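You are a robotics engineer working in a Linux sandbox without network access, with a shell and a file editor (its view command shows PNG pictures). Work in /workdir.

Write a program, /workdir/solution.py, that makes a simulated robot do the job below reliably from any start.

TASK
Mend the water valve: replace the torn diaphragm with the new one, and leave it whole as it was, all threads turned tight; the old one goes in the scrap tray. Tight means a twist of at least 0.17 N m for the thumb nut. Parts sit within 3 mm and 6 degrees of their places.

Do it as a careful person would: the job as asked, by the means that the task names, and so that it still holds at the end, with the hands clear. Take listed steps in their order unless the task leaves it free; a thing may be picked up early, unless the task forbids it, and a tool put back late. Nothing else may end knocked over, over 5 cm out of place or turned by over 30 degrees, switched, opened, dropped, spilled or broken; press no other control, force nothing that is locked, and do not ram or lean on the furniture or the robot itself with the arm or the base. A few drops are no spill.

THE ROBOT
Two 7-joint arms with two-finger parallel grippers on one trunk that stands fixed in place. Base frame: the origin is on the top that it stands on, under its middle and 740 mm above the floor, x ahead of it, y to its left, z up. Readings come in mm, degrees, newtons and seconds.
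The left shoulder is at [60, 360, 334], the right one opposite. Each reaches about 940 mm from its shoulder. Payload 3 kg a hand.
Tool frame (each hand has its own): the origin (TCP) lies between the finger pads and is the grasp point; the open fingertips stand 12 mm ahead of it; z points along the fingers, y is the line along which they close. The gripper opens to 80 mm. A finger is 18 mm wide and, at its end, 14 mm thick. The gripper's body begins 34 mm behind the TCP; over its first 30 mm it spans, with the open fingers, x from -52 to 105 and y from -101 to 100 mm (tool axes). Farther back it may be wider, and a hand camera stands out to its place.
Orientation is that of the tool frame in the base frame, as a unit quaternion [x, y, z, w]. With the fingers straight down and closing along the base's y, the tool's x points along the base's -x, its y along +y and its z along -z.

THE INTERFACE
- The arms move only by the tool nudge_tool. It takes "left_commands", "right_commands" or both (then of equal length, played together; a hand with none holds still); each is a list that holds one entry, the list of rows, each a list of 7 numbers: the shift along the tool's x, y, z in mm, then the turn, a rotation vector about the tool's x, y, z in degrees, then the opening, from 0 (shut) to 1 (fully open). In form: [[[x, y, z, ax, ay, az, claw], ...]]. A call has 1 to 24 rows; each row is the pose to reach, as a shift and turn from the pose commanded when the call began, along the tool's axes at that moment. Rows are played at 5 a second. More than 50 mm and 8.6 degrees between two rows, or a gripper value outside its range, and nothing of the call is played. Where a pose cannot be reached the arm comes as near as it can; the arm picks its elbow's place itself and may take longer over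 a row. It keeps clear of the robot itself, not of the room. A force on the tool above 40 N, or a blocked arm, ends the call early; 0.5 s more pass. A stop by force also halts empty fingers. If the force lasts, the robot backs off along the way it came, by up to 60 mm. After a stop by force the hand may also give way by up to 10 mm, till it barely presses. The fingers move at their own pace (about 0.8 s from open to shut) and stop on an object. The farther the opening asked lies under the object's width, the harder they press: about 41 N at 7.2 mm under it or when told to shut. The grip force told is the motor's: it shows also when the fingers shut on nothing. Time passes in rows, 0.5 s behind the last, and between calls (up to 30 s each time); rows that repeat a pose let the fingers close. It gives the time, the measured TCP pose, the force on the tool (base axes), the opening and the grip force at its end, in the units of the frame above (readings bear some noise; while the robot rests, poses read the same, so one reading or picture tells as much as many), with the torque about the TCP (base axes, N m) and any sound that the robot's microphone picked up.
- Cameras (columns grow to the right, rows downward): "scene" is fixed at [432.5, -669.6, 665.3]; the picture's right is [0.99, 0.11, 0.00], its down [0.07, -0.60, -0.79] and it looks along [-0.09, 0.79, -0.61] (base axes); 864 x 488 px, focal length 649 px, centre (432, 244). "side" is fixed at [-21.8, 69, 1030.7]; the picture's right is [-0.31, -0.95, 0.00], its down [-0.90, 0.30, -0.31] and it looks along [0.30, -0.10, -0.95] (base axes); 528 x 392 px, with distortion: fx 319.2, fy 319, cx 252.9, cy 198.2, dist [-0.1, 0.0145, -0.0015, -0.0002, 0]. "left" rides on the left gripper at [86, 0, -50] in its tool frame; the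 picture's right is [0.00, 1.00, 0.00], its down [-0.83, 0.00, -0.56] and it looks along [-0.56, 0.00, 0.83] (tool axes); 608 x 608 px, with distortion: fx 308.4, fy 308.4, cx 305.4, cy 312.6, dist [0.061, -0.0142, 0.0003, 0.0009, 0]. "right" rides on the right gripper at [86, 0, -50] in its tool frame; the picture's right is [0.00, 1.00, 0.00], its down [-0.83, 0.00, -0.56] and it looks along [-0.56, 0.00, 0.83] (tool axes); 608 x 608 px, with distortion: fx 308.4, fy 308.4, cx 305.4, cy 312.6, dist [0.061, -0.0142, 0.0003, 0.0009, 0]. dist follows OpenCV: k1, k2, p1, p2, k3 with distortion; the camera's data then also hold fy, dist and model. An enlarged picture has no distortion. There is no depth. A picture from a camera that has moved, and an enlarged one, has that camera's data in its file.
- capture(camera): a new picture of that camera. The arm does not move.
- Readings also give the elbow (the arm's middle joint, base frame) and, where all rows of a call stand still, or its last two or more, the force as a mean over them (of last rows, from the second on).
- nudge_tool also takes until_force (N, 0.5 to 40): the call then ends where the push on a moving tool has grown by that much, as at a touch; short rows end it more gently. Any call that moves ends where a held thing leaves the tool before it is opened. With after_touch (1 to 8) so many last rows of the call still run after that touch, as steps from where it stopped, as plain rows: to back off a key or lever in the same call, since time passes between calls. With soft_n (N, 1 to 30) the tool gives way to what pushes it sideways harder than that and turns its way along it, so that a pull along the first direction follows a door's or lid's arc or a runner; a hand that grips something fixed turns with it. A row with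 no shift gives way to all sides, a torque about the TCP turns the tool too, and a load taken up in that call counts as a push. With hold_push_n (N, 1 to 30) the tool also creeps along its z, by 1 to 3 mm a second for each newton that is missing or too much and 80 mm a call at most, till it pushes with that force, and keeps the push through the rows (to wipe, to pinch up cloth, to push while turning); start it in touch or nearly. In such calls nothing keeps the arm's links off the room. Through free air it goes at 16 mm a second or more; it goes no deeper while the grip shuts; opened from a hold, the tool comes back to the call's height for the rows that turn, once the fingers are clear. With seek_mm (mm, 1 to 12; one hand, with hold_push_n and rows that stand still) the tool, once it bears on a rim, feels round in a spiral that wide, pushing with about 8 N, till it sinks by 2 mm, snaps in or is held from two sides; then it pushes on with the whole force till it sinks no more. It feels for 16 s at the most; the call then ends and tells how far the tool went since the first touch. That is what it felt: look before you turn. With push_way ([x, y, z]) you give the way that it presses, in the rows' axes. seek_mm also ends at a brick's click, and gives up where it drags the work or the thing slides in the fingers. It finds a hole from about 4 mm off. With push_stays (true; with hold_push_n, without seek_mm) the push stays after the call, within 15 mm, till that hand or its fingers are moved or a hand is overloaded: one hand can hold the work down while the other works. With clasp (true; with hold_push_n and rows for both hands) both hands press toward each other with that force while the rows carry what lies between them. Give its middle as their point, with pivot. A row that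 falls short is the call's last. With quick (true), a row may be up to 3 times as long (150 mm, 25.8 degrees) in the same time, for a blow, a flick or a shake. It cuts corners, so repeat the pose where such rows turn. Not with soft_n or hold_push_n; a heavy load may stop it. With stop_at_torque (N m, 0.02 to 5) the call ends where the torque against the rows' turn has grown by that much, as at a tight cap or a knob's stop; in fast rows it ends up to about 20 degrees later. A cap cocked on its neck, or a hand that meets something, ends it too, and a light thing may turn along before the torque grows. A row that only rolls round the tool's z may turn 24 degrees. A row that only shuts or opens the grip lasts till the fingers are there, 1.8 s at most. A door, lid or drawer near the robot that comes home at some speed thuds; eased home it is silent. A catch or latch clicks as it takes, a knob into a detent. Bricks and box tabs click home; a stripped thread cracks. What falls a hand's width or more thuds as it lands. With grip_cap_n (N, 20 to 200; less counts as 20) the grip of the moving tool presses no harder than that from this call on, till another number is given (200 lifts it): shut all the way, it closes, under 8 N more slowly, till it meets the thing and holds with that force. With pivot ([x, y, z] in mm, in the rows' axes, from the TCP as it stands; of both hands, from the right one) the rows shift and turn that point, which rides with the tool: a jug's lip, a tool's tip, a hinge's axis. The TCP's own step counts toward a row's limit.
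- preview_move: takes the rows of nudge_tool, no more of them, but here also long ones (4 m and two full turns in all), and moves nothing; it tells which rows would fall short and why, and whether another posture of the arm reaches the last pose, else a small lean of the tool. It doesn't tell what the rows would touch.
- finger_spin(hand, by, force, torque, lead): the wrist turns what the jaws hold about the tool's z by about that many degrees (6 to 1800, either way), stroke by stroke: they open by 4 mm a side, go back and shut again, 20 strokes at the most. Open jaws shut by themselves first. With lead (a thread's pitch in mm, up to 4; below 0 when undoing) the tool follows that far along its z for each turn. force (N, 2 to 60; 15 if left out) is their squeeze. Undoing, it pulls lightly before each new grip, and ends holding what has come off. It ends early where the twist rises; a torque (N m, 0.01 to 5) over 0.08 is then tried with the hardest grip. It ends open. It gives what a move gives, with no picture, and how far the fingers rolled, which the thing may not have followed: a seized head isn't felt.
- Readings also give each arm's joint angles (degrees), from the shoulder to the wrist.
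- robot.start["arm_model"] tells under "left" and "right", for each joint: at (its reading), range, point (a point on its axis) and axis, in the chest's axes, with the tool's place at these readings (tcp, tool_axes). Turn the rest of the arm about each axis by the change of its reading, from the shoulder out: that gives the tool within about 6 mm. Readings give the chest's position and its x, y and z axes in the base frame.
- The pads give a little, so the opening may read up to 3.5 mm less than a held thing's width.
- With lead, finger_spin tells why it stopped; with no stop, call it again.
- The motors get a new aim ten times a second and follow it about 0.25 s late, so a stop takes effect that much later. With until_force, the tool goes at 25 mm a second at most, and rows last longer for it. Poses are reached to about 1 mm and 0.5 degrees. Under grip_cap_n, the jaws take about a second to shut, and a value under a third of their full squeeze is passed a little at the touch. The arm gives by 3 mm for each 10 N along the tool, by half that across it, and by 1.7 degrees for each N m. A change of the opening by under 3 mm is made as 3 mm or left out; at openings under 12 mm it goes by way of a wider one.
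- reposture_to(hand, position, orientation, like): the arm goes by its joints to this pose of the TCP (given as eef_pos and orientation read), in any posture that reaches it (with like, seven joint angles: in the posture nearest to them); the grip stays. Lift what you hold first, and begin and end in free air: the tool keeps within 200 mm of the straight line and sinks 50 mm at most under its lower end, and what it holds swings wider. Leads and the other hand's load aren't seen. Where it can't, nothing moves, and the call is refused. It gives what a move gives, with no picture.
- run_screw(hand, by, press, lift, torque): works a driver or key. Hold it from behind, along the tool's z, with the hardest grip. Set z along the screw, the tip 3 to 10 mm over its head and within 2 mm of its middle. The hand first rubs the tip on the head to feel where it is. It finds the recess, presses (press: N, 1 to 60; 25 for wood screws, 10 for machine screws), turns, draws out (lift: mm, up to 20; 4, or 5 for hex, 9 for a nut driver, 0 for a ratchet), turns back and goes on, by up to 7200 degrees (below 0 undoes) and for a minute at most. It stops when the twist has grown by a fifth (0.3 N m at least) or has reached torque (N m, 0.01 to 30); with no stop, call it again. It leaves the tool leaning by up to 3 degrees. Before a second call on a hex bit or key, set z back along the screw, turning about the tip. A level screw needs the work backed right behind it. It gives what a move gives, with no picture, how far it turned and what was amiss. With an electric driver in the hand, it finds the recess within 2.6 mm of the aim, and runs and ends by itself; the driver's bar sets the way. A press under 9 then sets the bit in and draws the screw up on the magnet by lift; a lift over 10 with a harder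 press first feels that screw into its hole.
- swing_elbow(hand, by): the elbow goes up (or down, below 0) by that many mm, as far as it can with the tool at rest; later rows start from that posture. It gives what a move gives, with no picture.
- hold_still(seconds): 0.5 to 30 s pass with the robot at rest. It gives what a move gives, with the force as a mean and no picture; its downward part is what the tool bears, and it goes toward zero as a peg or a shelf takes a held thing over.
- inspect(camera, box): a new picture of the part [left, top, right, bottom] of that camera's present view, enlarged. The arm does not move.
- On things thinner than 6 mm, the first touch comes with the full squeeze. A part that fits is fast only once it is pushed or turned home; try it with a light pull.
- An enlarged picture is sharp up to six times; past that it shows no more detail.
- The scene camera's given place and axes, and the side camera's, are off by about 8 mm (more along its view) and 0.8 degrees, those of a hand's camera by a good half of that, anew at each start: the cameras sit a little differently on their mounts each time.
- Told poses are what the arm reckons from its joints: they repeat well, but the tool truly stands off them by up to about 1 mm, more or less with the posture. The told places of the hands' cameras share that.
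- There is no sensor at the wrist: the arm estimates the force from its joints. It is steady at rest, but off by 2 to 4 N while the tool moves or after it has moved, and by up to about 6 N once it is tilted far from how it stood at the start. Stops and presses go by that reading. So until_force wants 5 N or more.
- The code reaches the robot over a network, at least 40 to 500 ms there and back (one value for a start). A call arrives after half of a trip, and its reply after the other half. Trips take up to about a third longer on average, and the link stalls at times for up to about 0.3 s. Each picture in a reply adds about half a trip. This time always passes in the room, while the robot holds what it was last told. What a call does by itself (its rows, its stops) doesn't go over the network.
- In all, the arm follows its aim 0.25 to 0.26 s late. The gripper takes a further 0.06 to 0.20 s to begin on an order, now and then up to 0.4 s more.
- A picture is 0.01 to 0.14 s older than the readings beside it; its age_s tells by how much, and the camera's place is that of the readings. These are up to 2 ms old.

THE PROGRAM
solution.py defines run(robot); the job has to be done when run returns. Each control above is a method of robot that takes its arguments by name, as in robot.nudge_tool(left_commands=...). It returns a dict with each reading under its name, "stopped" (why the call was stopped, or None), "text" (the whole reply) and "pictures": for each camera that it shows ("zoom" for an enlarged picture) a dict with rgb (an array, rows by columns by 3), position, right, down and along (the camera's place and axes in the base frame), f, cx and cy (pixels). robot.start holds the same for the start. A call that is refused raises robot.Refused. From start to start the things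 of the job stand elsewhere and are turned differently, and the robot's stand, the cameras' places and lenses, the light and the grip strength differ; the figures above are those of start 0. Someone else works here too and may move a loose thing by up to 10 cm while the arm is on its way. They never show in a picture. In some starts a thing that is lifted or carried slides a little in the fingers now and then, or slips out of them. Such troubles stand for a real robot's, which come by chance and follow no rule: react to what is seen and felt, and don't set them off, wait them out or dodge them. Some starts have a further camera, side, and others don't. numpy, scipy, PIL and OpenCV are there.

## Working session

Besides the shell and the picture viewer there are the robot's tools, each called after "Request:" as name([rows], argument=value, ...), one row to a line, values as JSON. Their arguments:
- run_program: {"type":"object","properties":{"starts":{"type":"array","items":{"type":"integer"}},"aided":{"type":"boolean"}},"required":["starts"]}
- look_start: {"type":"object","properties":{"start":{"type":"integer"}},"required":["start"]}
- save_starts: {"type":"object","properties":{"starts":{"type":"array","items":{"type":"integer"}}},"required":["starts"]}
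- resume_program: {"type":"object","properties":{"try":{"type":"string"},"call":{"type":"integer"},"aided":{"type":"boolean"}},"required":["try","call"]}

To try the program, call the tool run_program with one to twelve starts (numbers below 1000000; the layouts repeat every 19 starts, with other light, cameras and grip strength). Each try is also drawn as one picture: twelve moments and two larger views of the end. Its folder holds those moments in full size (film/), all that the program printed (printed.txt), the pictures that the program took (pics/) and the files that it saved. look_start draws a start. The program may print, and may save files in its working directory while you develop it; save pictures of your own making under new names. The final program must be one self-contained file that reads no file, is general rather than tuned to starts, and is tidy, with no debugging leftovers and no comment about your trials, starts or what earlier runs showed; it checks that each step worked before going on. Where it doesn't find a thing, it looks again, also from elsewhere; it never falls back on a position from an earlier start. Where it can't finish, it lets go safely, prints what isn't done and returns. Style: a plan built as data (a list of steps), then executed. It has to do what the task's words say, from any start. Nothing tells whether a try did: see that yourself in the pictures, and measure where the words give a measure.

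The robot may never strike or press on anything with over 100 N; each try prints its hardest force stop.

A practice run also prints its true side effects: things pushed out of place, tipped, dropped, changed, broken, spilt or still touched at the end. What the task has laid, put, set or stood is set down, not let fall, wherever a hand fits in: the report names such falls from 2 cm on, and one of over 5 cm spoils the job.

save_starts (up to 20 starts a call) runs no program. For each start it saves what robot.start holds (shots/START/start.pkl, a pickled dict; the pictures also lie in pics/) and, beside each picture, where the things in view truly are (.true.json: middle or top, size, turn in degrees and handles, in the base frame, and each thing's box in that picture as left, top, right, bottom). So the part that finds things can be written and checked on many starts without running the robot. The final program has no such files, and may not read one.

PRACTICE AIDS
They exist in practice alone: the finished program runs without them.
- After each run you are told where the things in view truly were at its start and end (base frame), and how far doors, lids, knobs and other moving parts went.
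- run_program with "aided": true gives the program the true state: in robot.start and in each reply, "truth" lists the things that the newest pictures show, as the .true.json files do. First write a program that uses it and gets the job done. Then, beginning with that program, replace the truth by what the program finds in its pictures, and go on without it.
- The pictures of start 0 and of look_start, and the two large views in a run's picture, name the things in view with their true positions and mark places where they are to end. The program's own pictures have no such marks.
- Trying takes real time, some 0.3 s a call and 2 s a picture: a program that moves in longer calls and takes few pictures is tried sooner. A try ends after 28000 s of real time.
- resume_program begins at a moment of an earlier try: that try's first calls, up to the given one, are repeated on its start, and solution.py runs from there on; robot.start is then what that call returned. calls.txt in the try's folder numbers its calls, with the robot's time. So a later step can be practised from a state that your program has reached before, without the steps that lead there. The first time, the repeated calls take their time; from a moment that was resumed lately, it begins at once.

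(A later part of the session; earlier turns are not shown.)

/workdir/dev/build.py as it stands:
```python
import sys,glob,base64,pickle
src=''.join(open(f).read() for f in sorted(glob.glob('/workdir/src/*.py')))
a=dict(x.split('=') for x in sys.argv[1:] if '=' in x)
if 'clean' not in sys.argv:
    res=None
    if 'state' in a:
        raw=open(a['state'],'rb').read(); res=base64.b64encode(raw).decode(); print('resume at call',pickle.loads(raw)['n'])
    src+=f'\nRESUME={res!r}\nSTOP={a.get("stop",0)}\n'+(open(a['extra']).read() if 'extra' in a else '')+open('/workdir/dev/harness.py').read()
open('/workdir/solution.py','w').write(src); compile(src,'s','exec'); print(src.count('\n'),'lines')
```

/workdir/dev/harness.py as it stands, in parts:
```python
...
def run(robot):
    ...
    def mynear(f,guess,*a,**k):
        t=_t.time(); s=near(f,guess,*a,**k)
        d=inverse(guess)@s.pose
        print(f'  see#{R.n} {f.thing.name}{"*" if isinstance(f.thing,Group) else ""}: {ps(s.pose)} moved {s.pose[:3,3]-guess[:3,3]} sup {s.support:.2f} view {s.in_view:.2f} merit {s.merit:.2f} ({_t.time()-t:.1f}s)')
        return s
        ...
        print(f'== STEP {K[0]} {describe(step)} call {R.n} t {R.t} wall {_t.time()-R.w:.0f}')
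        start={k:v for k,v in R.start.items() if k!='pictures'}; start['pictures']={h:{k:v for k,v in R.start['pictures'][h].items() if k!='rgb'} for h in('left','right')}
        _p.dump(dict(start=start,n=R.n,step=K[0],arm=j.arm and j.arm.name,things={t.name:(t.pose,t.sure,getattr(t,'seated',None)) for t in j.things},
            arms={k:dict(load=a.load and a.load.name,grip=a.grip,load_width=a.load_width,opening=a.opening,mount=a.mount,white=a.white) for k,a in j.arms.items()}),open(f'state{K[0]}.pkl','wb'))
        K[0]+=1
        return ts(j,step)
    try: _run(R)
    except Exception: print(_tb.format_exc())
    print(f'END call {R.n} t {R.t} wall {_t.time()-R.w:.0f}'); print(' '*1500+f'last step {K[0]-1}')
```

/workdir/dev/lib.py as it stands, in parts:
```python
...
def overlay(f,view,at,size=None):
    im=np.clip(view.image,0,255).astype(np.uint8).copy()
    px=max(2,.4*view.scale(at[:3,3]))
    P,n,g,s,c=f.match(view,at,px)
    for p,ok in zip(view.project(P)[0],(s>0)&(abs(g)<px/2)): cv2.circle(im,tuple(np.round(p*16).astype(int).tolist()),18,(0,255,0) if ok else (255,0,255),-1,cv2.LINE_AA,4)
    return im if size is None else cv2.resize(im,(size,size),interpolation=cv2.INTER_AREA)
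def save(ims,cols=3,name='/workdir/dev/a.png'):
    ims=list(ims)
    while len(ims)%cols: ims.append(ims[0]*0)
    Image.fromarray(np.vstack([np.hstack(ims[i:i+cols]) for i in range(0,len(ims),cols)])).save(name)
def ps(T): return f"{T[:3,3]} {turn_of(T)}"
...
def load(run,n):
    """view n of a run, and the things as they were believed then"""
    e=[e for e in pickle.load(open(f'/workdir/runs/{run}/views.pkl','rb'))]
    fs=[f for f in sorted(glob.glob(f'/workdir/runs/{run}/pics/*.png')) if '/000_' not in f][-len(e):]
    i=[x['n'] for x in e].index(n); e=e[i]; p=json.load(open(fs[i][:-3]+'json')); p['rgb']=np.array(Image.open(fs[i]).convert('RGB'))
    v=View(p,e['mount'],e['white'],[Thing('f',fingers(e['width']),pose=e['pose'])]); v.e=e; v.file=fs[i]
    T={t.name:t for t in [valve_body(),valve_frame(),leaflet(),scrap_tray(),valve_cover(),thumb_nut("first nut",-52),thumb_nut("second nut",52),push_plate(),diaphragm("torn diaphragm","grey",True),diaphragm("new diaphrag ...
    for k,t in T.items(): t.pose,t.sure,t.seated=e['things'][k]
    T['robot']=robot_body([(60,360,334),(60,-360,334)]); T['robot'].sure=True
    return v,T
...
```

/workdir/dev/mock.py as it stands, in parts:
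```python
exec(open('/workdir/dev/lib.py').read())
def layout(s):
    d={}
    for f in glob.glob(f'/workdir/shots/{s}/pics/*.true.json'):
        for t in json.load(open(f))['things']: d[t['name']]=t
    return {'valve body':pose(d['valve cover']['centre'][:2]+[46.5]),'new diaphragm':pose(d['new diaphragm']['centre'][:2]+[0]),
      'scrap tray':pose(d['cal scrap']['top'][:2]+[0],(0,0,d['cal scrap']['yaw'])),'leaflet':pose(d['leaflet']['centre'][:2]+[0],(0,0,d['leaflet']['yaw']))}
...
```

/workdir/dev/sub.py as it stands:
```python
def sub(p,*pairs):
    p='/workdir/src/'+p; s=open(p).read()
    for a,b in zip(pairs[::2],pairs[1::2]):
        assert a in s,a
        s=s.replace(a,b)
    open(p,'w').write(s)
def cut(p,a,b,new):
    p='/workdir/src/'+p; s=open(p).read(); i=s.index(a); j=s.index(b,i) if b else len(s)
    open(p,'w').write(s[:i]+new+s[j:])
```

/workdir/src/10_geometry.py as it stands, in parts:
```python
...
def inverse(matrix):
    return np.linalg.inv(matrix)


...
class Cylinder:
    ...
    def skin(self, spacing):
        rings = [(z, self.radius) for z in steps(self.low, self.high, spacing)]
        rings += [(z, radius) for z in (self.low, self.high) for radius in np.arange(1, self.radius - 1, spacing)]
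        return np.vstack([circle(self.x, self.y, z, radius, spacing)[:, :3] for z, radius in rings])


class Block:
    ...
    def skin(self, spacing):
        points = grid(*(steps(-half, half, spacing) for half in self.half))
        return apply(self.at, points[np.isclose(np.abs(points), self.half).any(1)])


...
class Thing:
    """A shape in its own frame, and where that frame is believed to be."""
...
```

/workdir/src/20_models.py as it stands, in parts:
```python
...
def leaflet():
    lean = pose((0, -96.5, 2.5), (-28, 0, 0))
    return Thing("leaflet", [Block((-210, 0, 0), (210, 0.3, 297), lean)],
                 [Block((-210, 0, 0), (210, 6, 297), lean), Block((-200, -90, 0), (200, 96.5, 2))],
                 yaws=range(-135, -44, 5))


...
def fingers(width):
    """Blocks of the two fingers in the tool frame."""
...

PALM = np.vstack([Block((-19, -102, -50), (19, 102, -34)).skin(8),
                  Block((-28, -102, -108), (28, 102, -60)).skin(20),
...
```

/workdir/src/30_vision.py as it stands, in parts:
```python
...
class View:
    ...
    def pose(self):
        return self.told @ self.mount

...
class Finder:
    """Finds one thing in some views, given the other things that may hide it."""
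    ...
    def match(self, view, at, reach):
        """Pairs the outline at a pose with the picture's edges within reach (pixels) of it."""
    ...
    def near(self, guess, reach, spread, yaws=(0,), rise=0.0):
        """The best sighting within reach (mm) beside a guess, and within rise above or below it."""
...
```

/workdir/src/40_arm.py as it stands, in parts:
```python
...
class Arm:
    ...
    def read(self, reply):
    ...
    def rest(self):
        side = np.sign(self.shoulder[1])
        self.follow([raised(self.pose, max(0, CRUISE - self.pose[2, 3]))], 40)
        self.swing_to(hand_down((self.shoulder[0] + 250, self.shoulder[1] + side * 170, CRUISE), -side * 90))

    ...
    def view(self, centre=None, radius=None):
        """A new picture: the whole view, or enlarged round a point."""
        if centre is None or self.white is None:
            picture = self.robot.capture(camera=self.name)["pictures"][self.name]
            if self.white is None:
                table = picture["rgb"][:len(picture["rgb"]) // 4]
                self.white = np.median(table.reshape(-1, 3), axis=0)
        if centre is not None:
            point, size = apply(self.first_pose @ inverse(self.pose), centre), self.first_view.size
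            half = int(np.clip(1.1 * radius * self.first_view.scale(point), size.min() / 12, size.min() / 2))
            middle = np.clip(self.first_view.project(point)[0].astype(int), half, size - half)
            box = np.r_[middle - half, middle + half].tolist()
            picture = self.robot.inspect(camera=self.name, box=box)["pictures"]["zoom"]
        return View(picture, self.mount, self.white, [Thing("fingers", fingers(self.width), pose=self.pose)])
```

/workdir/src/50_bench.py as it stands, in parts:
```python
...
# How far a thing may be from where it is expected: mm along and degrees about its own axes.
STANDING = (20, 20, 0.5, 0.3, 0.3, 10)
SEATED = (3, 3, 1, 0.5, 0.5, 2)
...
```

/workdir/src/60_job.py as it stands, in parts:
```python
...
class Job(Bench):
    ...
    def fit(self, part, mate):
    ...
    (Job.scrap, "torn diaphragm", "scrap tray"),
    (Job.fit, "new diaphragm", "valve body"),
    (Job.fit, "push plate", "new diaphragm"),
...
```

```bash
cd /workdir; for s in 1 4 6 12 13 17; do echo == $s; dev/lg 009_start$s 'see|prev|^[a-zA-Z]' | sed -E 's/moved \[[^]]*\]//; s/valve body//' ; done
```

```text
== 1
 see#8 *: [280.67 98.57 40.27] [0.54 0.17 0.41]  sup 0.84 view 1.00 merit 0.84 (0.6s)
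 see#8 *: [280.67 98.57 40.27] [0.54 0.17 0.41]  sup 0.84 view 1.00 merit 0.84 (10.1s)
 see#12 *: [282.16 100.31 40.02] [0.84 0.02 0.31]  sup 0.85 view 1.00 merit 0.85 (0.2s)
 see#12 *: [282.16 100.32 40.02] [0.85 0.01 0.31]  sup 0.86 view 1.00 merit 0.86 (0.6s)
 see#14 *: [281.34 97.93 46.11] [1. 0.2 0.41]  sup 0.88 view 0.99 merit 0.88 (0.7s)
 see#14 *: [281.34 97.93 46.1 ] [0.98 0.19 0.41]  sup 0.88 view 0.99 merit 0.88 (1.5s)
 see#16 *: [279.8 99.66 46.41] [1.15 0.11 0.39]  sup 0.79 view 1.00 merit 0.79 (0.5s)
 see#16 *: [279.8 99.65 46.4 ] [1.13 0.11 0.4 ]  sup 0.79 view 1.00 merit 0.79 (1.3s)
 see#18 *: [279.68 99.58 46.48] [1.13 0.02 0.44]  sup 0.84 view 0.98 merit 0.84 (0.4s)
 see#20 *: [279.63 99.43 46.48] [1.18 0.03 0.37]  sup 0.85 view 1.00 merit 0.85 (0.3s)
 see#31 *: [271.91 100.98 50.82] [ 1.55 -0.24 -0.15]  sup 0.86 view 0.97 merit 0.86 (0.3s)
 see#31 *: [271.91 100.98 50.82] [ 1.55 -0.24 -0.15]  sup 0.86 view 0.97 merit 0.86 (1.2s)
 see#33 *: [275.2 92.51 46.43] [ 1.43 0.32 -0.28]  sup 0.83 view 0.98 merit 0.83 (0.3s)
 see#33 *: [275.2 92.51 46.43] [ 1.43 0.32 -0.28]  sup 0.83 view 0.98 merit 0.83 (0.9s)
 see#35 *: [279.92 99.1 46.57] [ 1.14 0.21 -0.26]  sup 0.79 view 1.00 merit 0.79 (0.3s)
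 see#35 *: [279.92 99.11 46.56] [ 1.15 0.22 -0.26]  sup 0.80 view 1.00 merit 0.80 (0.7s)
 see#37 *: [280.14 99.56 46.16] [ 0.97 0.06 -0.27]  sup 0.79 view 0.94 merit 0.79 (0.3s)
 see#39 *: [280.19 99.31 46.53] [ 1. -0.06 -0.25]  sup 0.75 view 1.00 merit 0.75 (0.3s)
 see#46 leaflet: [602.4 99.47 0.71] [ -1.04 1.04 -73.36]  sup 0.96 view 0.65 merit 0.96 (0.2s)
 see#46 leaflet: [602.4 99.47 0.71] [ -1.04 1.04 -73.36]  sup 0.96 view 0.65 merit 0.96 (0.4s)
 see#46 leaflet: [602.4 99.47 0.71] [ -1.04 1.04 -73.36]  sup 0.96 view 0.65 merit 0.96 (2.9s)
 see#46 scrap tray: [ 218.74 -165.45 1.34] [-0.76 -0.08 64.61]  sup 0.88 view 1.00 merit 0.88 (0.2s)
 see#46 scrap tray: [ 218.74 -165.45 1.34] [-0.76 -0.08 64.61]  sup 0.88 view 1.00 merit 0.88 (5.5s)
 see#46 new diaphragm: [113.37 213.91 0.07] [ 0.06 -0.01 0. ]  sup 0.84 view 0.49 merit 0.84 (0.1s)
 see#46 new diaphragm: [113.37 213.91 0.07] [ 0.06 -0.01 0. ]  sup 0.84 view 0.49 merit 0.84 (0.4s)
The valve is mended.
END call 46 t 83.8 wall 116
== 4
 see#8 *: [285.55 97.82 50.81] [ 0.67 -0.17 0.1 ]  sup 0.80 view 1.00 merit 0.80 (0.4s)
 see#8 *: [285.55 97.82 50.81] [ 0.67 -0.17 0.1 ]  sup 0.80 view 1.00 merit 0.80 (9.3s)
 see#12 *: [285.5 101.22 50.23] [ 1.06 0. -0.13]  sup 0.84 view 1.00 merit 0.84 (0.3s)
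 see#12 *: [285.5 101.23 50.23] [ 1.06 -0.01 -0.13]  sup 0.84 view 1.00 merit 0.84 (0.7s)
 see#14 *: [284.19 95.21 46.42] [1.02 0.01 0.13]  sup 0.86 view 0.99 merit 0.86 (0.3s)
 see#14 *: [284.19 95.21 46.42] [1.02 0.01 0.13]  sup 0.86 view 0.99 merit 0.86 (0.7s)
 see#16 *: [279.83 99.45 46.71] [0.89 0.03 0.1 ]  sup 0.77 view 0.96 merit 0.77 (0.3s)
 see#16 *: [279.83 99.45 46.71] [0.89 0.03 0.1 ]  sup 0.77 view 0.96 merit 0.77 (0.7s)
 see#18 *: [279.89 99.63 46.51] [1.04 0.02 0.1 ]  sup 0.83 view 0.97 merit 0.83 (0.4s)
 see#20 *: [280.17 99.57 46.52] [1.09 0.05 0.11]  sup 0.84 view 0.98 merit 0.84 (0.4s)
 see#31 *: [283.84 101.23 38.69] [ 1.46 -0.23 0.17]  sup 0.87 view 0.98 merit 0.87 (0.2s)
 see#31 *: [283.84 101.23 38.69] [ 1.46 -0.23 0.17]  sup 0.87 view 0.98 merit 0.87 (0.6s)
 see#33 *: [280.58 104.17 46.98] [1.46 0.19 0.01]  sup 0.82 view 1.00 merit 0.82 (0.3s)
 see#33 *: [280.58 104.17 46.98] [1.46 0.19 0.01]  sup 0.82 view 1.00 merit 0.82 (0.7s)
 see#35 *: [279.5 99.94 46.59] [1.17 0.14 0.06]  sup 0.79 view 1.00 merit 0.79 (0.8s)
 see#35 *: [279.5 99.94 46.58] [1.18 0.14 0.06]  sup 0.80 view 1.00 merit 0.80 (1.8s)
 see#37 *: [280.07 100.19 46.82] [1.04 0. 0.06]  sup 0.85 view 0.99 merit 0.85 (0.4s)
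 see#39 *: [279.87 100.34 46.8 ] [ 1.15 -0.05 0.07]  sup 0.80 view 1.00 merit 0.80 (0.3s)
 see#46 leaflet: [603.16 222.58 -0.13] [ -0. -0.11 -93.5 ]  sup 0.43 view 0.61 merit 0.43 (0.1s)
 see#46 leaflet: [603.06 222.54 -0.12] [ -0.02 -0.1 -93.52]  sup 0.43 view 0.61 merit 0.43 (0.2s)
 see#46 leaflet: [603.06 222.54 -0.12] [ -0.02 -0.1 -93.52]  sup 0.43 view 0.61 merit 0.43 (1.5s)
 see#46 scrap tray: [ 168.8 -156.34 0.38] [-0.29 0.3 90.86]  sup 0.96 view 1.00 merit 0.96 (0.2s)
 see#46 scrap tray: [ 168.8 -156.34 0.38] [-0.29 0.3 90.86]  sup 0.96 view 1.00 merit 0.96 (3.8s)
 see#46 new diaphragm: [289.11 293.61 0. ] [-0.05 -0.02 0. ]  sup 0.79 view 0.81 merit 0.79 (0.1s)
 see#46 new diaphragm: [289.11 293.61 0. ] [-0.05 -0.02 0. ]  sup 0.79 view 0.81 merit 0.79 (0.4s)
 see#49 leaflet: [518.85 221.04 0.55] [ -0.19 -0.03 -93.07]  sup 0.81 view 0.64 merit 0.81 (0.2s)
 see#49 leaflet: [518.85 221.04 0.55] [ -0.19 -0.03 -93.07]  sup 0.81 view 0.64 merit 0.81 (0.3s)
 see#49 leaflet: [518.85 221.04 0.55] [ -0.19 -0.03 -93.07]  sup 0.81 view 0.64 merit 0.81 (2.2s)
The valve is mended.
END call 49 t 103.0 wall 130
== 6
 see#8 *: [290.22 -92.25 45.93] [ 1.19 -0.64 -0.28]  sup 0.85 view 1.00 merit 0.85 (0.7s)
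 see#8 *: [290.22 -92.25 45.93] [ 1.19 -0.64 -0.28]  sup 0.85 view 1.00 merit 0.85 (9.3s)
 see#12 *: [285.7 -91.03 44.17] [ 1.44 -0.42 -0.56]  sup 0.85 view 0.99 merit 0.85 (0.2s)
 see#12 *: [285.7 -91.03 44.17] [ 1.44 -0.44 -0.55]  sup 0.85 view 0.99 merit 0.85 (0.6s)
 see#14 *: [ 289.81 -101.99 46.61] [ 1.04 -0.57 -0.32]  sup 0.84 view 1.00 merit 0.84 (0.8s)
 see#14 *: [ 289.81 -101.99 46.61] [ 1.04 -0.57 -0.32]  sup 0.84 view 1.00 merit 0.84 (1.8s)
 see#16 *: [279.8 -99.78 46.34] [ 1. -0.29 -0.4 ]  sup 0.80 view 0.98 merit 0.80 (0.3s)
 see#16 *: [279.8 -99.78 46.34] [ 0.99 -0.28 -0.4 ]  sup 0.80 view 0.98 merit 0.80 (0.9s)
 see#18 *: [279.68 -99.39 45.93] [ 1.2 -0.18 -0.42]  sup 0.87 view 0.98 merit 0.87 (0.3s)
 see#20 *: [279.6 -99.65 46.37] [ 1.3 -0.16 -0.4 ]  sup 0.82 view 0.98 merit 0.82 (0.4s)
 see#31 *: [ 279.55 -101.62 37.98] [1.23 0.15 0.01]  sup 0.84 view 1.00 merit 0.84 (0.3s)
 see#31 *: [ 279.55 -101.62 37.97] [1.22 0.13 0. ]  sup 0.84 view 1.00 merit 0.84 (0.8s)
 see#33 *: [ 280.55 -101.47 46.36] [ 0.88 0.13 -0.15]  sup 0.85 view 0.99 merit 0.85 (0.3s)
 see#33 *: [ 280.55 -101.47 46.36] [ 0.88 0.13 -0.15]  sup 0.85 view 0.99 merit 0.85 (0.7s)
 see#35 *: [ 280.39 -100.96 46.18] [ 0.99 -0.1 -0.03]  sup 0.73 view 1.00 merit 0.73 (0.3s)
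 see#35 *: [ 280.39 -100.93 46.15] [ 1.03 -0.11 -0.05]  sup 0.73 view 1.00 merit 0.73 (0.7s)
 see#37 *: [ 280.22 -100.43 46.48] [ 0.99 -0.19 -0.1 ]  sup 0.84 view 0.98 merit 0.84 (0.3s)
 see#39 *: [ 280.24 -100.81 46.15] [ 0.98 -0.21 -0.16]  sup 0.82 view 1.00 merit 0.82 (0.4s)
 see#46 leaflet: [ 629.21 -137.07 0.59] [ -0.69 0.41 -92.35]  sup 0.70 view 0.77 merit 0.70 (0.1s)
 see#46 leaflet: [ 629.21 -137.07 0.59] [ -0.69 0.41 -92.35]  sup 0.70 view 0.77 merit 0.70 (0.2s)
 see#46 leaflet: [ 629.21 -137.07 0.59] [ -0.69 0.41 -92.35]  sup 0.70 view 0.77 merit 0.70 (1.6s)
 see#46 scrap tray: [ 345.28 -321.69 0.61] [-0.56 -0.56 92.7 ]  sup 0.76 view 0.96 merit 0.76 (0.3s)
 see#46 scrap tray: [ 345.28 -321.69 0.61] [-0.56 -0.56 92.7 ]  sup 0.76 view 0.96 merit 0.76 (5.8s)
 see#46 new diaphragm: [378.46 74.76 0.06] [ 0.01 -0.09 -0. ]  sup 0.89 view 0.99 merit 0.89 (0.2s)
 see#46 new diaphragm: [378.46 74.76 0.06] [ 0.01 -0.09 -0. ]  sup 0.89 view 0.99 merit 0.89 (0.9s)
The valve is mended.
END call 46 t 78.6 wall 112
== 12
 see#8 *: [271.92 -47.67 49.86] [0.76 0.51 0.07]  sup 0.84 view 1.00 merit 0.84 (0.3s)
 see#8 *: [271.93 -47.67 49.83] [0.75 0.49 0.06]  sup 0.84 view 1.00 merit 0.84 (10.0s)
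 see#12 *: [273.35 -50.28 48.2 ] [ 0.86 0.43 -0.05]  sup 0.88 view 0.97 merit 0.88 (0.6s)
 see#12 *: [273.35 -50.28 48.2 ] [ 0.87 0.42 -0.05]  sup 0.88 view 0.97 merit 0.88 (1.0s)
 see#14 *: [277.36 -44.39 46.46] [1.25 0.34 0.05]  sup 0.87 view 0.97 merit 0.87 (0.6s)
 see#14 *: [277.36 -44.39 46.46] [1.25 0.34 0.05]  sup 0.87 view 0.97 merit 0.87 (1.3s)
 see#16 *: [279.99 -50.81 46.87] [0.98 0.05 0.03]  sup 0.79 view 1.00 merit 0.79 (0.3s)
 see#16 *: [279.99 -50.82 46.86] [0.95 0.06 0.05]  sup 0.79 view 1.00 merit 0.79 (1.2s)
 see#18 *: [279.98 -50.75 46.69] [1.02 0.05 0.04]  sup 0.86 view 0.95 merit 0.86 (0.3s)
 see#20 *: [280.08 -50.65 46.4 ] [1. 0.06 0.03]  sup 0.78 view 1.00 merit 0.78 (0.4s)
 see#31 *: [287.96 -51.38 37.71] [1.44 0.32 0.04]  sup 0.85 view 0.99 merit 0.85 (0.2s)
 see#31 *: [287.97 -51.38 37.7 ] [1.42 0.31 0.04]  sup 0.85 view 0.99 merit 0.85 (1.0s)
 see#33 *: [284.5 -43.92 46.61] [ 0.97 0.44 -0.11]  sup 0.85 view 1.00 merit 0.85 (0.2s)
 see#33 *: [284.5 -43.92 46.61] [ 0.97 0.44 -0.11]  sup 0.85 view 1.00 merit 0.85 (0.7s)
 see#35 *: [280.28 -50.49 46.44] [ 0.99 0.13 -0.06]  sup 0.76 view 1.00 merit 0.76 (0.3s)
 see#35 *: [280.28 -50.49 46.44] [ 0.99 0.13 -0.06]  sup 0.76 view 1.00 merit 0.76 (0.8s)
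 see#37 *: [280.47 -50.37 46.85] [ 1. 0.1 -0.1]  sup 0.84 view 0.98 merit 0.84 (0.3s)
 see#39 *: [280.28 -50.58 46.71] [ 1.05 -0.05 -0.1 ]  sup 0.81 view 1.00 merit 0.81 (0.3s)
 see#46 leaflet: [ 515.73 -166.24 -0.16] [ -0.64 1.55 -109.3 ]  sup 0.73 view 0.80 merit 0.73 (0.3s)
 see#46 leaflet: [ 515.73 -166.24 -0.16] [ -0.64 1.55 -109.3 ]  sup 0.73 view 0.80 merit 0.73 (0.7s)
 see#46 leaflet: [ 515.73 -166.24 -0.16] [ -0.64 1.55 -109.3 ]  sup 0.73 view 0.80 merit 0.73 (3.3s)
 see#46 scrap tray: [ 211.86 -286.9 -0.15] [-0.02 -0.29 76.79]  sup 0.84 view 0.88 merit 0.84 (0.2s)
 see#46 scrap tray: [ 211.86 -286.9 -0.15] [-0.02 -0.29 76.79]  sup 0.84 view 0.88 merit 0.84 (4.6s)
 see#46 new diaphragm: [304.35 180.07 0. ] [ 0.05 -0.06 -0. ]  sup 0.90 view 0.99 merit 0.90 (0.1s)
 see#46 new diaphragm: [304.35 180.07 0. ] [ 0.05 -0.06 -0. ]  sup 0.90 view 0.99 merit 0.90 (0.4s)
The valve is mended.
END call 46 t 83.2 wall 114
== 13
 see#8 *: [277.95 -52.07 51.88] [ 1.57 -0.17 0.1 ]  sup 0.88 view 1.00 merit 0.88 (0.3s)
 see#8 *: [277.95 -52.07 51.84] [ 1.55 -0.18 0.09]  sup 0.88 view 1.00 merit 0.88 (9.0s)
 see#12 *: [279.56 -55.6 50.73] [ 1.81 0.06 -0.04]  sup 0.87 view 0.97 merit 0.87 (1.0s)
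 see#12 *: [279.56 -55.6 50.73] [ 1.8 0.06 -0.04]  sup 0.87 view 0.97 merit 0.87 (2.1s)
 see#14 *: [275.45 -52.3 46.48] [ 1.4 -0.62 0.01]  sup 0.84 view 1.00 merit 0.84 (0.8s)
 see#14 *: [275.45 -52.3 46.48] [ 1.4 -0.62 0.01]  sup 0.84 view 1.00 merit 0.84 (1.5s)
 see#16 *: [279.9 -50.9 46.68] [ 0.81 -0.24 0.06]  sup 0.78 view 0.98 merit 0.78 (0.3s)
 see#16 *: [279.9 -50.9 46.68] [ 0.81 -0.24 0.06]  sup 0.78 view 0.98 merit 0.78 (0.7s)
 see#18 *: [279.91 -50.57 46.61] [0.95 0.1 0.05]  sup 0.83 view 0.96 merit 0.83 (0.3s)
 see#20 *: [279.91 -50.82 46.71] [1.02 0.06 0.04]  sup 0.77 view 1.00 merit 0.77 (0.4s)
 see#31 *: [283.04 -52.23 45.25] [ 0.84 0.22 -0.3 ]  sup 0.86 view 0.99 merit 0.86 (0.3s)
 see#31 *: [283.04 -52.23 45.25] [ 0.84 0.22 -0.3 ]  sup 0.86 view 0.99 merit 0.86 (0.7s)
 see#33 *: [282.63 -48.64 46.62] [ 0.82 -0.04 -0.37]  sup 0.87 view 1.00 merit 0.87 (0.3s)
 see#33 *: [282.64 -48.64 46.61] [ 0.82 -0.05 -0.37]  sup 0.87 view 1.00 merit 0.87 (0.7s)
 see#35 *: [280.2 -50.55 46.71] [ 1.07 -0.04 -0.29]  sup 0.79 view 0.98 merit 0.79 (0.2s)
 see#35 *: [280.2 -50.55 46.71] [ 1.07 -0.04 -0.29]  sup 0.79 view 0.98 merit 0.79 (0.6s)
 see#37 *: [279.91 -50.57 46.61] [ 1.07 0.01 -0.32]  sup 0.89 view 0.98 merit 0.89 (0.3s)
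 see#39 *: [280.18 -50.39 46.53] [ 1.03 -0.02 -0.33]  sup 0.85 view 1.00 merit 0.85 (0.4s)
 see#46 leaflet: [552.11 44.63 -0. ] [ -0.69 0.77 -94.37]  sup 0.94 view 0.75 merit 0.94 (0.1s)
 see#46 leaflet: [552.11 44.63 -0. ] [ -0.69 0.77 -94.37]  sup 0.94 view 0.75 merit 0.94 (0.2s)
 see#46 leaflet: [552.11 44.63 -0. ] [ -0.69 0.77 -94.37]  sup 0.94 view 0.75 merit 0.94 (1.5s)
 see#46 scrap tray: [ 321. -290.39 0.39] [ -0.2 0.04 117.35]  sup 0.93 view 1.00 merit 0.93 (0.2s)
 see#46 scrap tray: [ 321. -290.39 0.39] [ -0.2 0.04 117.35]  sup 0.93 view 1.00 merit 0.93 (3.2s)
 see#46 new diaphragm: [135.4 -41.42 -0.04] [-0.04 -0.01 0. ]  sup 0.86 view 0.99 merit 0.86 (0.1s)
 see#46 new diaphragm: [135.4 -41.41 -0.02] [-0.02 -0.01 0. ]  sup 0.86 view 0.99 merit 0.86 (0.4s)
The valve is mended.
END call 46 t 100.1 wall 121
== 17
 see#8 *: [287.09 -53.15 45.67] [ 0.64 -0.09 0.77]  sup 0.88 view 1.00 merit 0.88 (0.5s)
 see#8 *: [287.09 -53.15 45.67] [ 0.64 -0.09 0.77]  sup 0.88 view 1.00 merit 0.88 (8.1s)
 see#12 *: [286.72 -50.18 43.99] [ 0.98 -0.22 0.38]  sup 0.84 view 0.99 merit 0.84 (0.3s)
 see#12 *: [286.72 -50.18 43.99] [ 0.98 -0.22 0.38]  sup 0.84 view 0.99 merit 0.84 (0.7s)
 see#14 *: [282.93 -56.54 46.59] [ 0.8 -0.03 0.97]  sup 0.84 view 1.00 merit 0.84 (0.3s)
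 see#14 *: [282.93 -56.54 46.59] [ 0.8 -0.03 0.97]  sup 0.84 view 1.00 merit 0.84 (0.7s)
 see#16 *: [279.93 -50.41 46.65] [0.98 0.1 1.01]  sup 0.84 view 0.99 merit 0.84 (0.3s)
 see#16 *: [279.93 -50.41 46.65] [0.98 0.1 1.01]  sup 0.84 view 0.99 merit 0.84 (0.7s)
 see#18 *: [279.65 -50.29 46.14] [1.05 0.11 0.99]  sup 0.86 view 0.98 merit 0.86 (0.4s)
 see#20 *: [279.66 -50.46 46.53] [1.1 0.13 0.99]  sup 0.84 view 1.00 merit 0.84 (0.4s)
 see#31 *: [274.58 -45.36 54.7 ] [ 1.75 -0.39 0.35]  sup 0.86 view 0.96 merit 0.86 (0.2s)
 see#31 *: [274.59 -45.37 54.68] [ 1.74 -0.39 0.35]  sup 0.86 view 0.96 merit 0.86 (0.6s)
 see#33 *: [273.85 -53.38 46.6 ] [1.67 0.45 0.19]  sup 0.85 view 0.96 merit 0.85 (0.2s)
 see#33 *: [273.85 -53.38 46.6 ] [1.67 0.45 0.19]  sup 0.85 view 0.96 merit 0.85 (0.6s)
 see#35 *: [280.81 -49.88 46.4 ] [1.19 0.24 0.05]  sup 0.73 view 0.98 merit 0.73 (0.3s)
 see#35 *: [280.81 -49.88 46.4 ] [1.19 0.24 0.05]  sup 0.73 view 0.98 merit 0.73 (0.7s)
 see#37 *: [280.41 -50.09 45.89] [1.06 0.09 0.23]  sup 0.83 view 0.94 merit 0.83 (0.3s)
 see#39 *: [280.5 -49.97 46.51] [ 1.15 -0.11 -0.08]  sup 0.82 view 1.00 merit 0.82 (0.3s)
 see#46 leaflet: [474.59 62.3 0.78] [ -0.48 0.83 -85.84]  sup 0.86 view 0.76 merit 0.86 (0.1s)
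 see#46 leaflet: [474.59 62.3 0.78] [ -0.48 0.83 -85.84]  sup 0.86 view 0.76 merit 0.86 (0.2s)
 see#46 leaflet: [474.59 62.3 0.78] [ -0.48 0.83 -85.84]  sup 0.86 view 0.76 merit 0.86 (1.5s)
 see#46 scrap tray: [ 373.71 -248.96 0.48] [ -0.29 -0.43 106.82]  sup 0.81 view 1.00 merit 0.81 (0.2s)
 see#46 scrap tray: [ 373.71 -248.96 0.48] [ -0.29 -0.43 106.82]  sup 0.81 view 1.00 merit 0.81 (3.0s)
 see#46 new diaphragm: [102. -21.16 -0.18] [ 0.01 0.01 -0. ]  sup 0.85 view 0.95 merit 0.85 (0.1s)
 see#46 new diaphragm: [102. -21.16 -0.18] [ 0.01 0.01 -0. ]  sup 0.85 view 0.95 merit 0.85 (0.4s)
The valve is mended.
END call 46 t 80.7 wall 104
```

```bash
cd /workdir; python - <<'E'
exec(open('/workdir/dev/mock.py').read().split('class Mock')[0])
D=[]
for k in (1,4,6,12,13,17):
    run=f'009_start{k}'; V=[load(run,n) for n in (43,46)]; T=V[0][1]; V=[v for v,_ in V]; L=layout(k)
    th=T['leaflet']; f=Finder(th,V,rest(T,th)); s=f.fit(L['leaflet'],(20,20,.1,.05,.05,10),8); print(k,'leaf',ps(inverse(L['leaflet'])@s.pose),round(s.support,2),end=' | ')
    s=f.near(pose((677,0,0)),420,(20,20,.1,.05,.05,10),yaws=th.yaws); print(ps(inverse(L['leaflet'])@s.pose),round(s.support,2))
    if k in(1,6): D.append(overlay(f,V[0],L['leaflet']))
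    th=T['scrap tray']; f=Finder(th,V,rest(T,th)); s=f.fit(L['scrap tray'],STANDING,3); print('    tray',ps(inverse(L['scrap tray'])@s.pose),round(s.support,2),'mount',ps(V[0].mount))
    if k==6: D.append(overlay(f,V[1],s.pose))
save(D)
E
```

```text
1 leaf [ 0.65  0.64 -0.  ] [-0.01 -0.01  0.73] 0.58 | [-3.18 15.76  0.07] [-0.01  0.01 -0.76] 0.85
    tray [-1.39 -1.87  0.79] [ 0.27 -0.25 -0.35] 0.82 mount [2.3  4.82 8.19] [ 0.11 -0.41 -0.29]
4 leaf [0.1  2.51 0.  ] [-0.    0.01  0.12] 0.85 | [ 0.08 12.55  0.08] [-0.01 -0.06  0.1 ] 0.93
    tray [-0.66  0.82  0.37] [ 0.01 -0.24 -0.14] 0.96 mount [-1.51  1.62 -7.99] [ 0.08 -0.32 -0.21]
6 leaf [-0.45  3.99  0.01] [-0.    0.   -0.18] 0.65 | [0.13 3.85 0.05] [-0.02 -0.02 -0.18] 0.68
    tray [-1.33 -0.04  0.12] [ 0.16 -0.09 -0.36] 0.67 mount [ 1.16  4.06 -7.32] [-0.3  -0.   -0.01]
12 leaf [-0.4   1.32  0.01] [-0.01 -0.   -0.59] 0.68 | [-0.32  1.32  0.01] [-0.01 -0.   -0.59] 0.68
    tray [-1.99 -1.    0.14] [0.3  0.27 0.3 ] 0.8 mount [ -2.57  -2.12 -11.1 ] [-0.36 -0.17 -0.1 ]
13 leaf [0.91 2.74 0.04] [-0.01 -0.01 -0.41] 0.77 | [ 4.65 13.75  0.06] [-0.02 -0.01 -0.38] 0.9
    tray [-2.13  0.78 -0.11] [ 0.   -0.1  -0.54] 0.63 mount [-0.61 -2.27 -2.79] [-0.04  0.18  0.13]
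17 leaf [-3.47  0.49 -0.  ] [-0.01 -0.01 -0.06] 0.56 | [-0.18 10.18  0.07] [-0.01 -0.04  0.07] 0.75
    tray [-0.09 -0.08  0.34] [ 0.3   0.02 -0.25] 0.61 mount [ 0.54  1.67 10.85] [ 0.04 -0.59 -0.37]
```

View /workdir/dev/a.png

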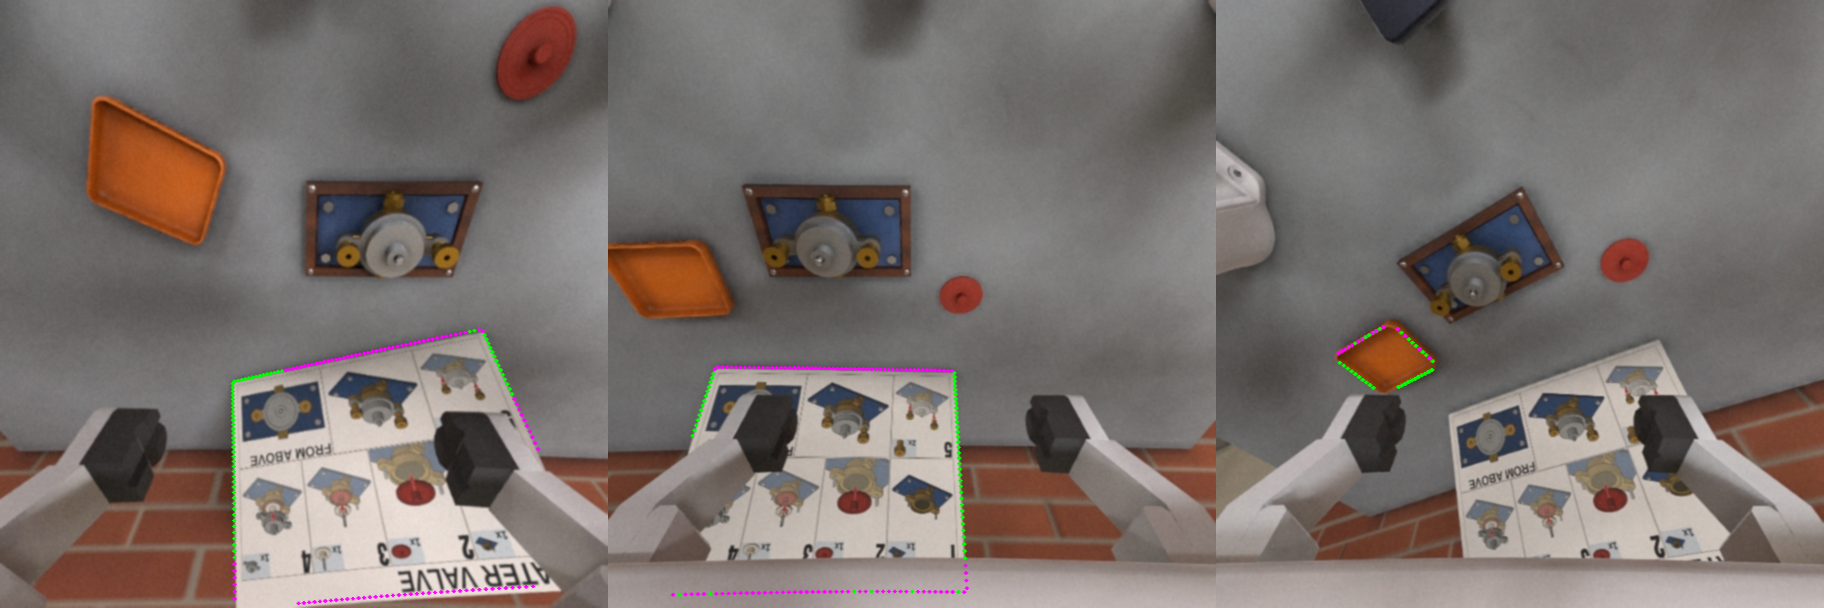

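```bash
cd /workdir; python - <<'E'
exec(open('/workdir/dev/sub.py').read())
sub('40_arm.py','[Thing("fingers", fingers(self.width), pose=self.pose)]','[Thing("hand", fingers(self.width) + [HAND_BODY], pose=self.pose)]')
sub('20_models.py','PALM = np.vstack([Block((-19, -102, -50), (19, 102, -34)).skin(8),','HAND_BODY = Block((-20, -102, -50), (20, 102, -34))\nPALM = np.vstack([HAND_BODY.skin(8),')
s=open('/workdir/dev/lib.py').read().replace("fingers(e['width']),","fingers(e['width'])+[HAND_BODY],"); open('/workdir/dev/lib.py','w').write(s)
exec(open('/workdir/dev/mock.py').read().split('class Mock')[0])
from scipy.optimize import minimize
VV=[]
for run,k,ns in [(f'009_start{k}',k,(43,46)) for k in (1,4,6,12,13,17)]+[('008_start5',5,(60,64,67)),('008_start2',2,(48,51))]:
    L=layout(k)['leaflet']
    for n in ns:
        v,T=load(run,n); th=T['leaflet']; VV.append((v,Finder(th,[v],rest(T,th)),L,k))
def mk(x):
    return Thing('l',[Block((-x[3],0,0),(x[3],.3,x[2]),pose((0,x[0],2.5),(-x[1],0,0)))])
def score(x,pr=False):
    th=mk(x); S=[]
    for v,f,L,k in VV:
        f.thing=th; P,n,g,s,c=f.match(v,L,8); S.append((s*np.exp(-(g/3)**2)).sum()/(len(P)+1))
    if pr: print(np.array(S))
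    return -np.mean(S)
for x0 in([-96.5,28,297,210],[-90,28,300,210],[-93,26,297,210]):
    r=minimize(score,x0,method='Nelder-Mead',options=dict(initial_simplex=np.vstack([x0,x0+np.diag([3,1.5,5,2])]),maxfev=120)); print(score(x0),r.x,r.fun); score(r.x,1)
E
```

```text
-0.6444053063926629 [-94.35  28.69 300.88 210.48] -0.7982217908657694
[0.81 0.83 0.89 0.89 0.87 0.85 0.86 0.84 0.89 0.86 0.65 0.69 0.72 0.65 0.61 0.81 0.85]
-0.5994848807524851 [-94.4   29.34 301.74 210.67] -0.8021659663507569
[0.8  0.8  0.88 0.89 0.86 0.85 0.86 0.85 0.89 0.84 0.68 0.73 0.67 0.75 0.64 0.79 0.85]
-0.7097991670337883 [-94.41  29.36 301.78 210.74] -0.8023963951794401
[0.8  0.81 0.88 0.88 0.86 0.85 0.86 0.85 0.89 0.84 0.68 0.72 0.67 0.75 0.64 0.8  0.85]
```

```bash
cd /workdir; python - <<'E'
exec(open('/workdir/dev/sub.py').read())
sub('20_models.py','pose((0, -96.5, 2.5), (-28, 0, 0))','pose((0, -94.5, 2.5), (-29, 0, 0))','Block((-210, 0, 0), (210, 0.3, 297), lean)','Block((-210.5, 0, 0), (210.5, 0.3, 301.5), lean)','(210, 6, 297)','(210, 6, 301)')
sub('50_bench.py','STANDING = (20, 20, 0.5, 0.3, 0.3, 10)','STANDING = (20, 20, 0.2, 0.1, 0.1, 10)')
p='/workdir/dev/harness.py'; s=open(p).read()
s=s.replace('''        t=_t.time(); s=near(f,guess,*a,**k)
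        d=inverse(guess)@s.pose
''','''        t=_t.time(); f.depth=getattr(f,'depth',0)+1; s=near(f,guess,*a,**k); f.depth-=1
        if f.depth: return s
''').replace("' '*1500+","'\\n'*0+' '*1500+")
open(p,'w').write(s)
E
python dev/build.py
```

```text
1343 lines
```

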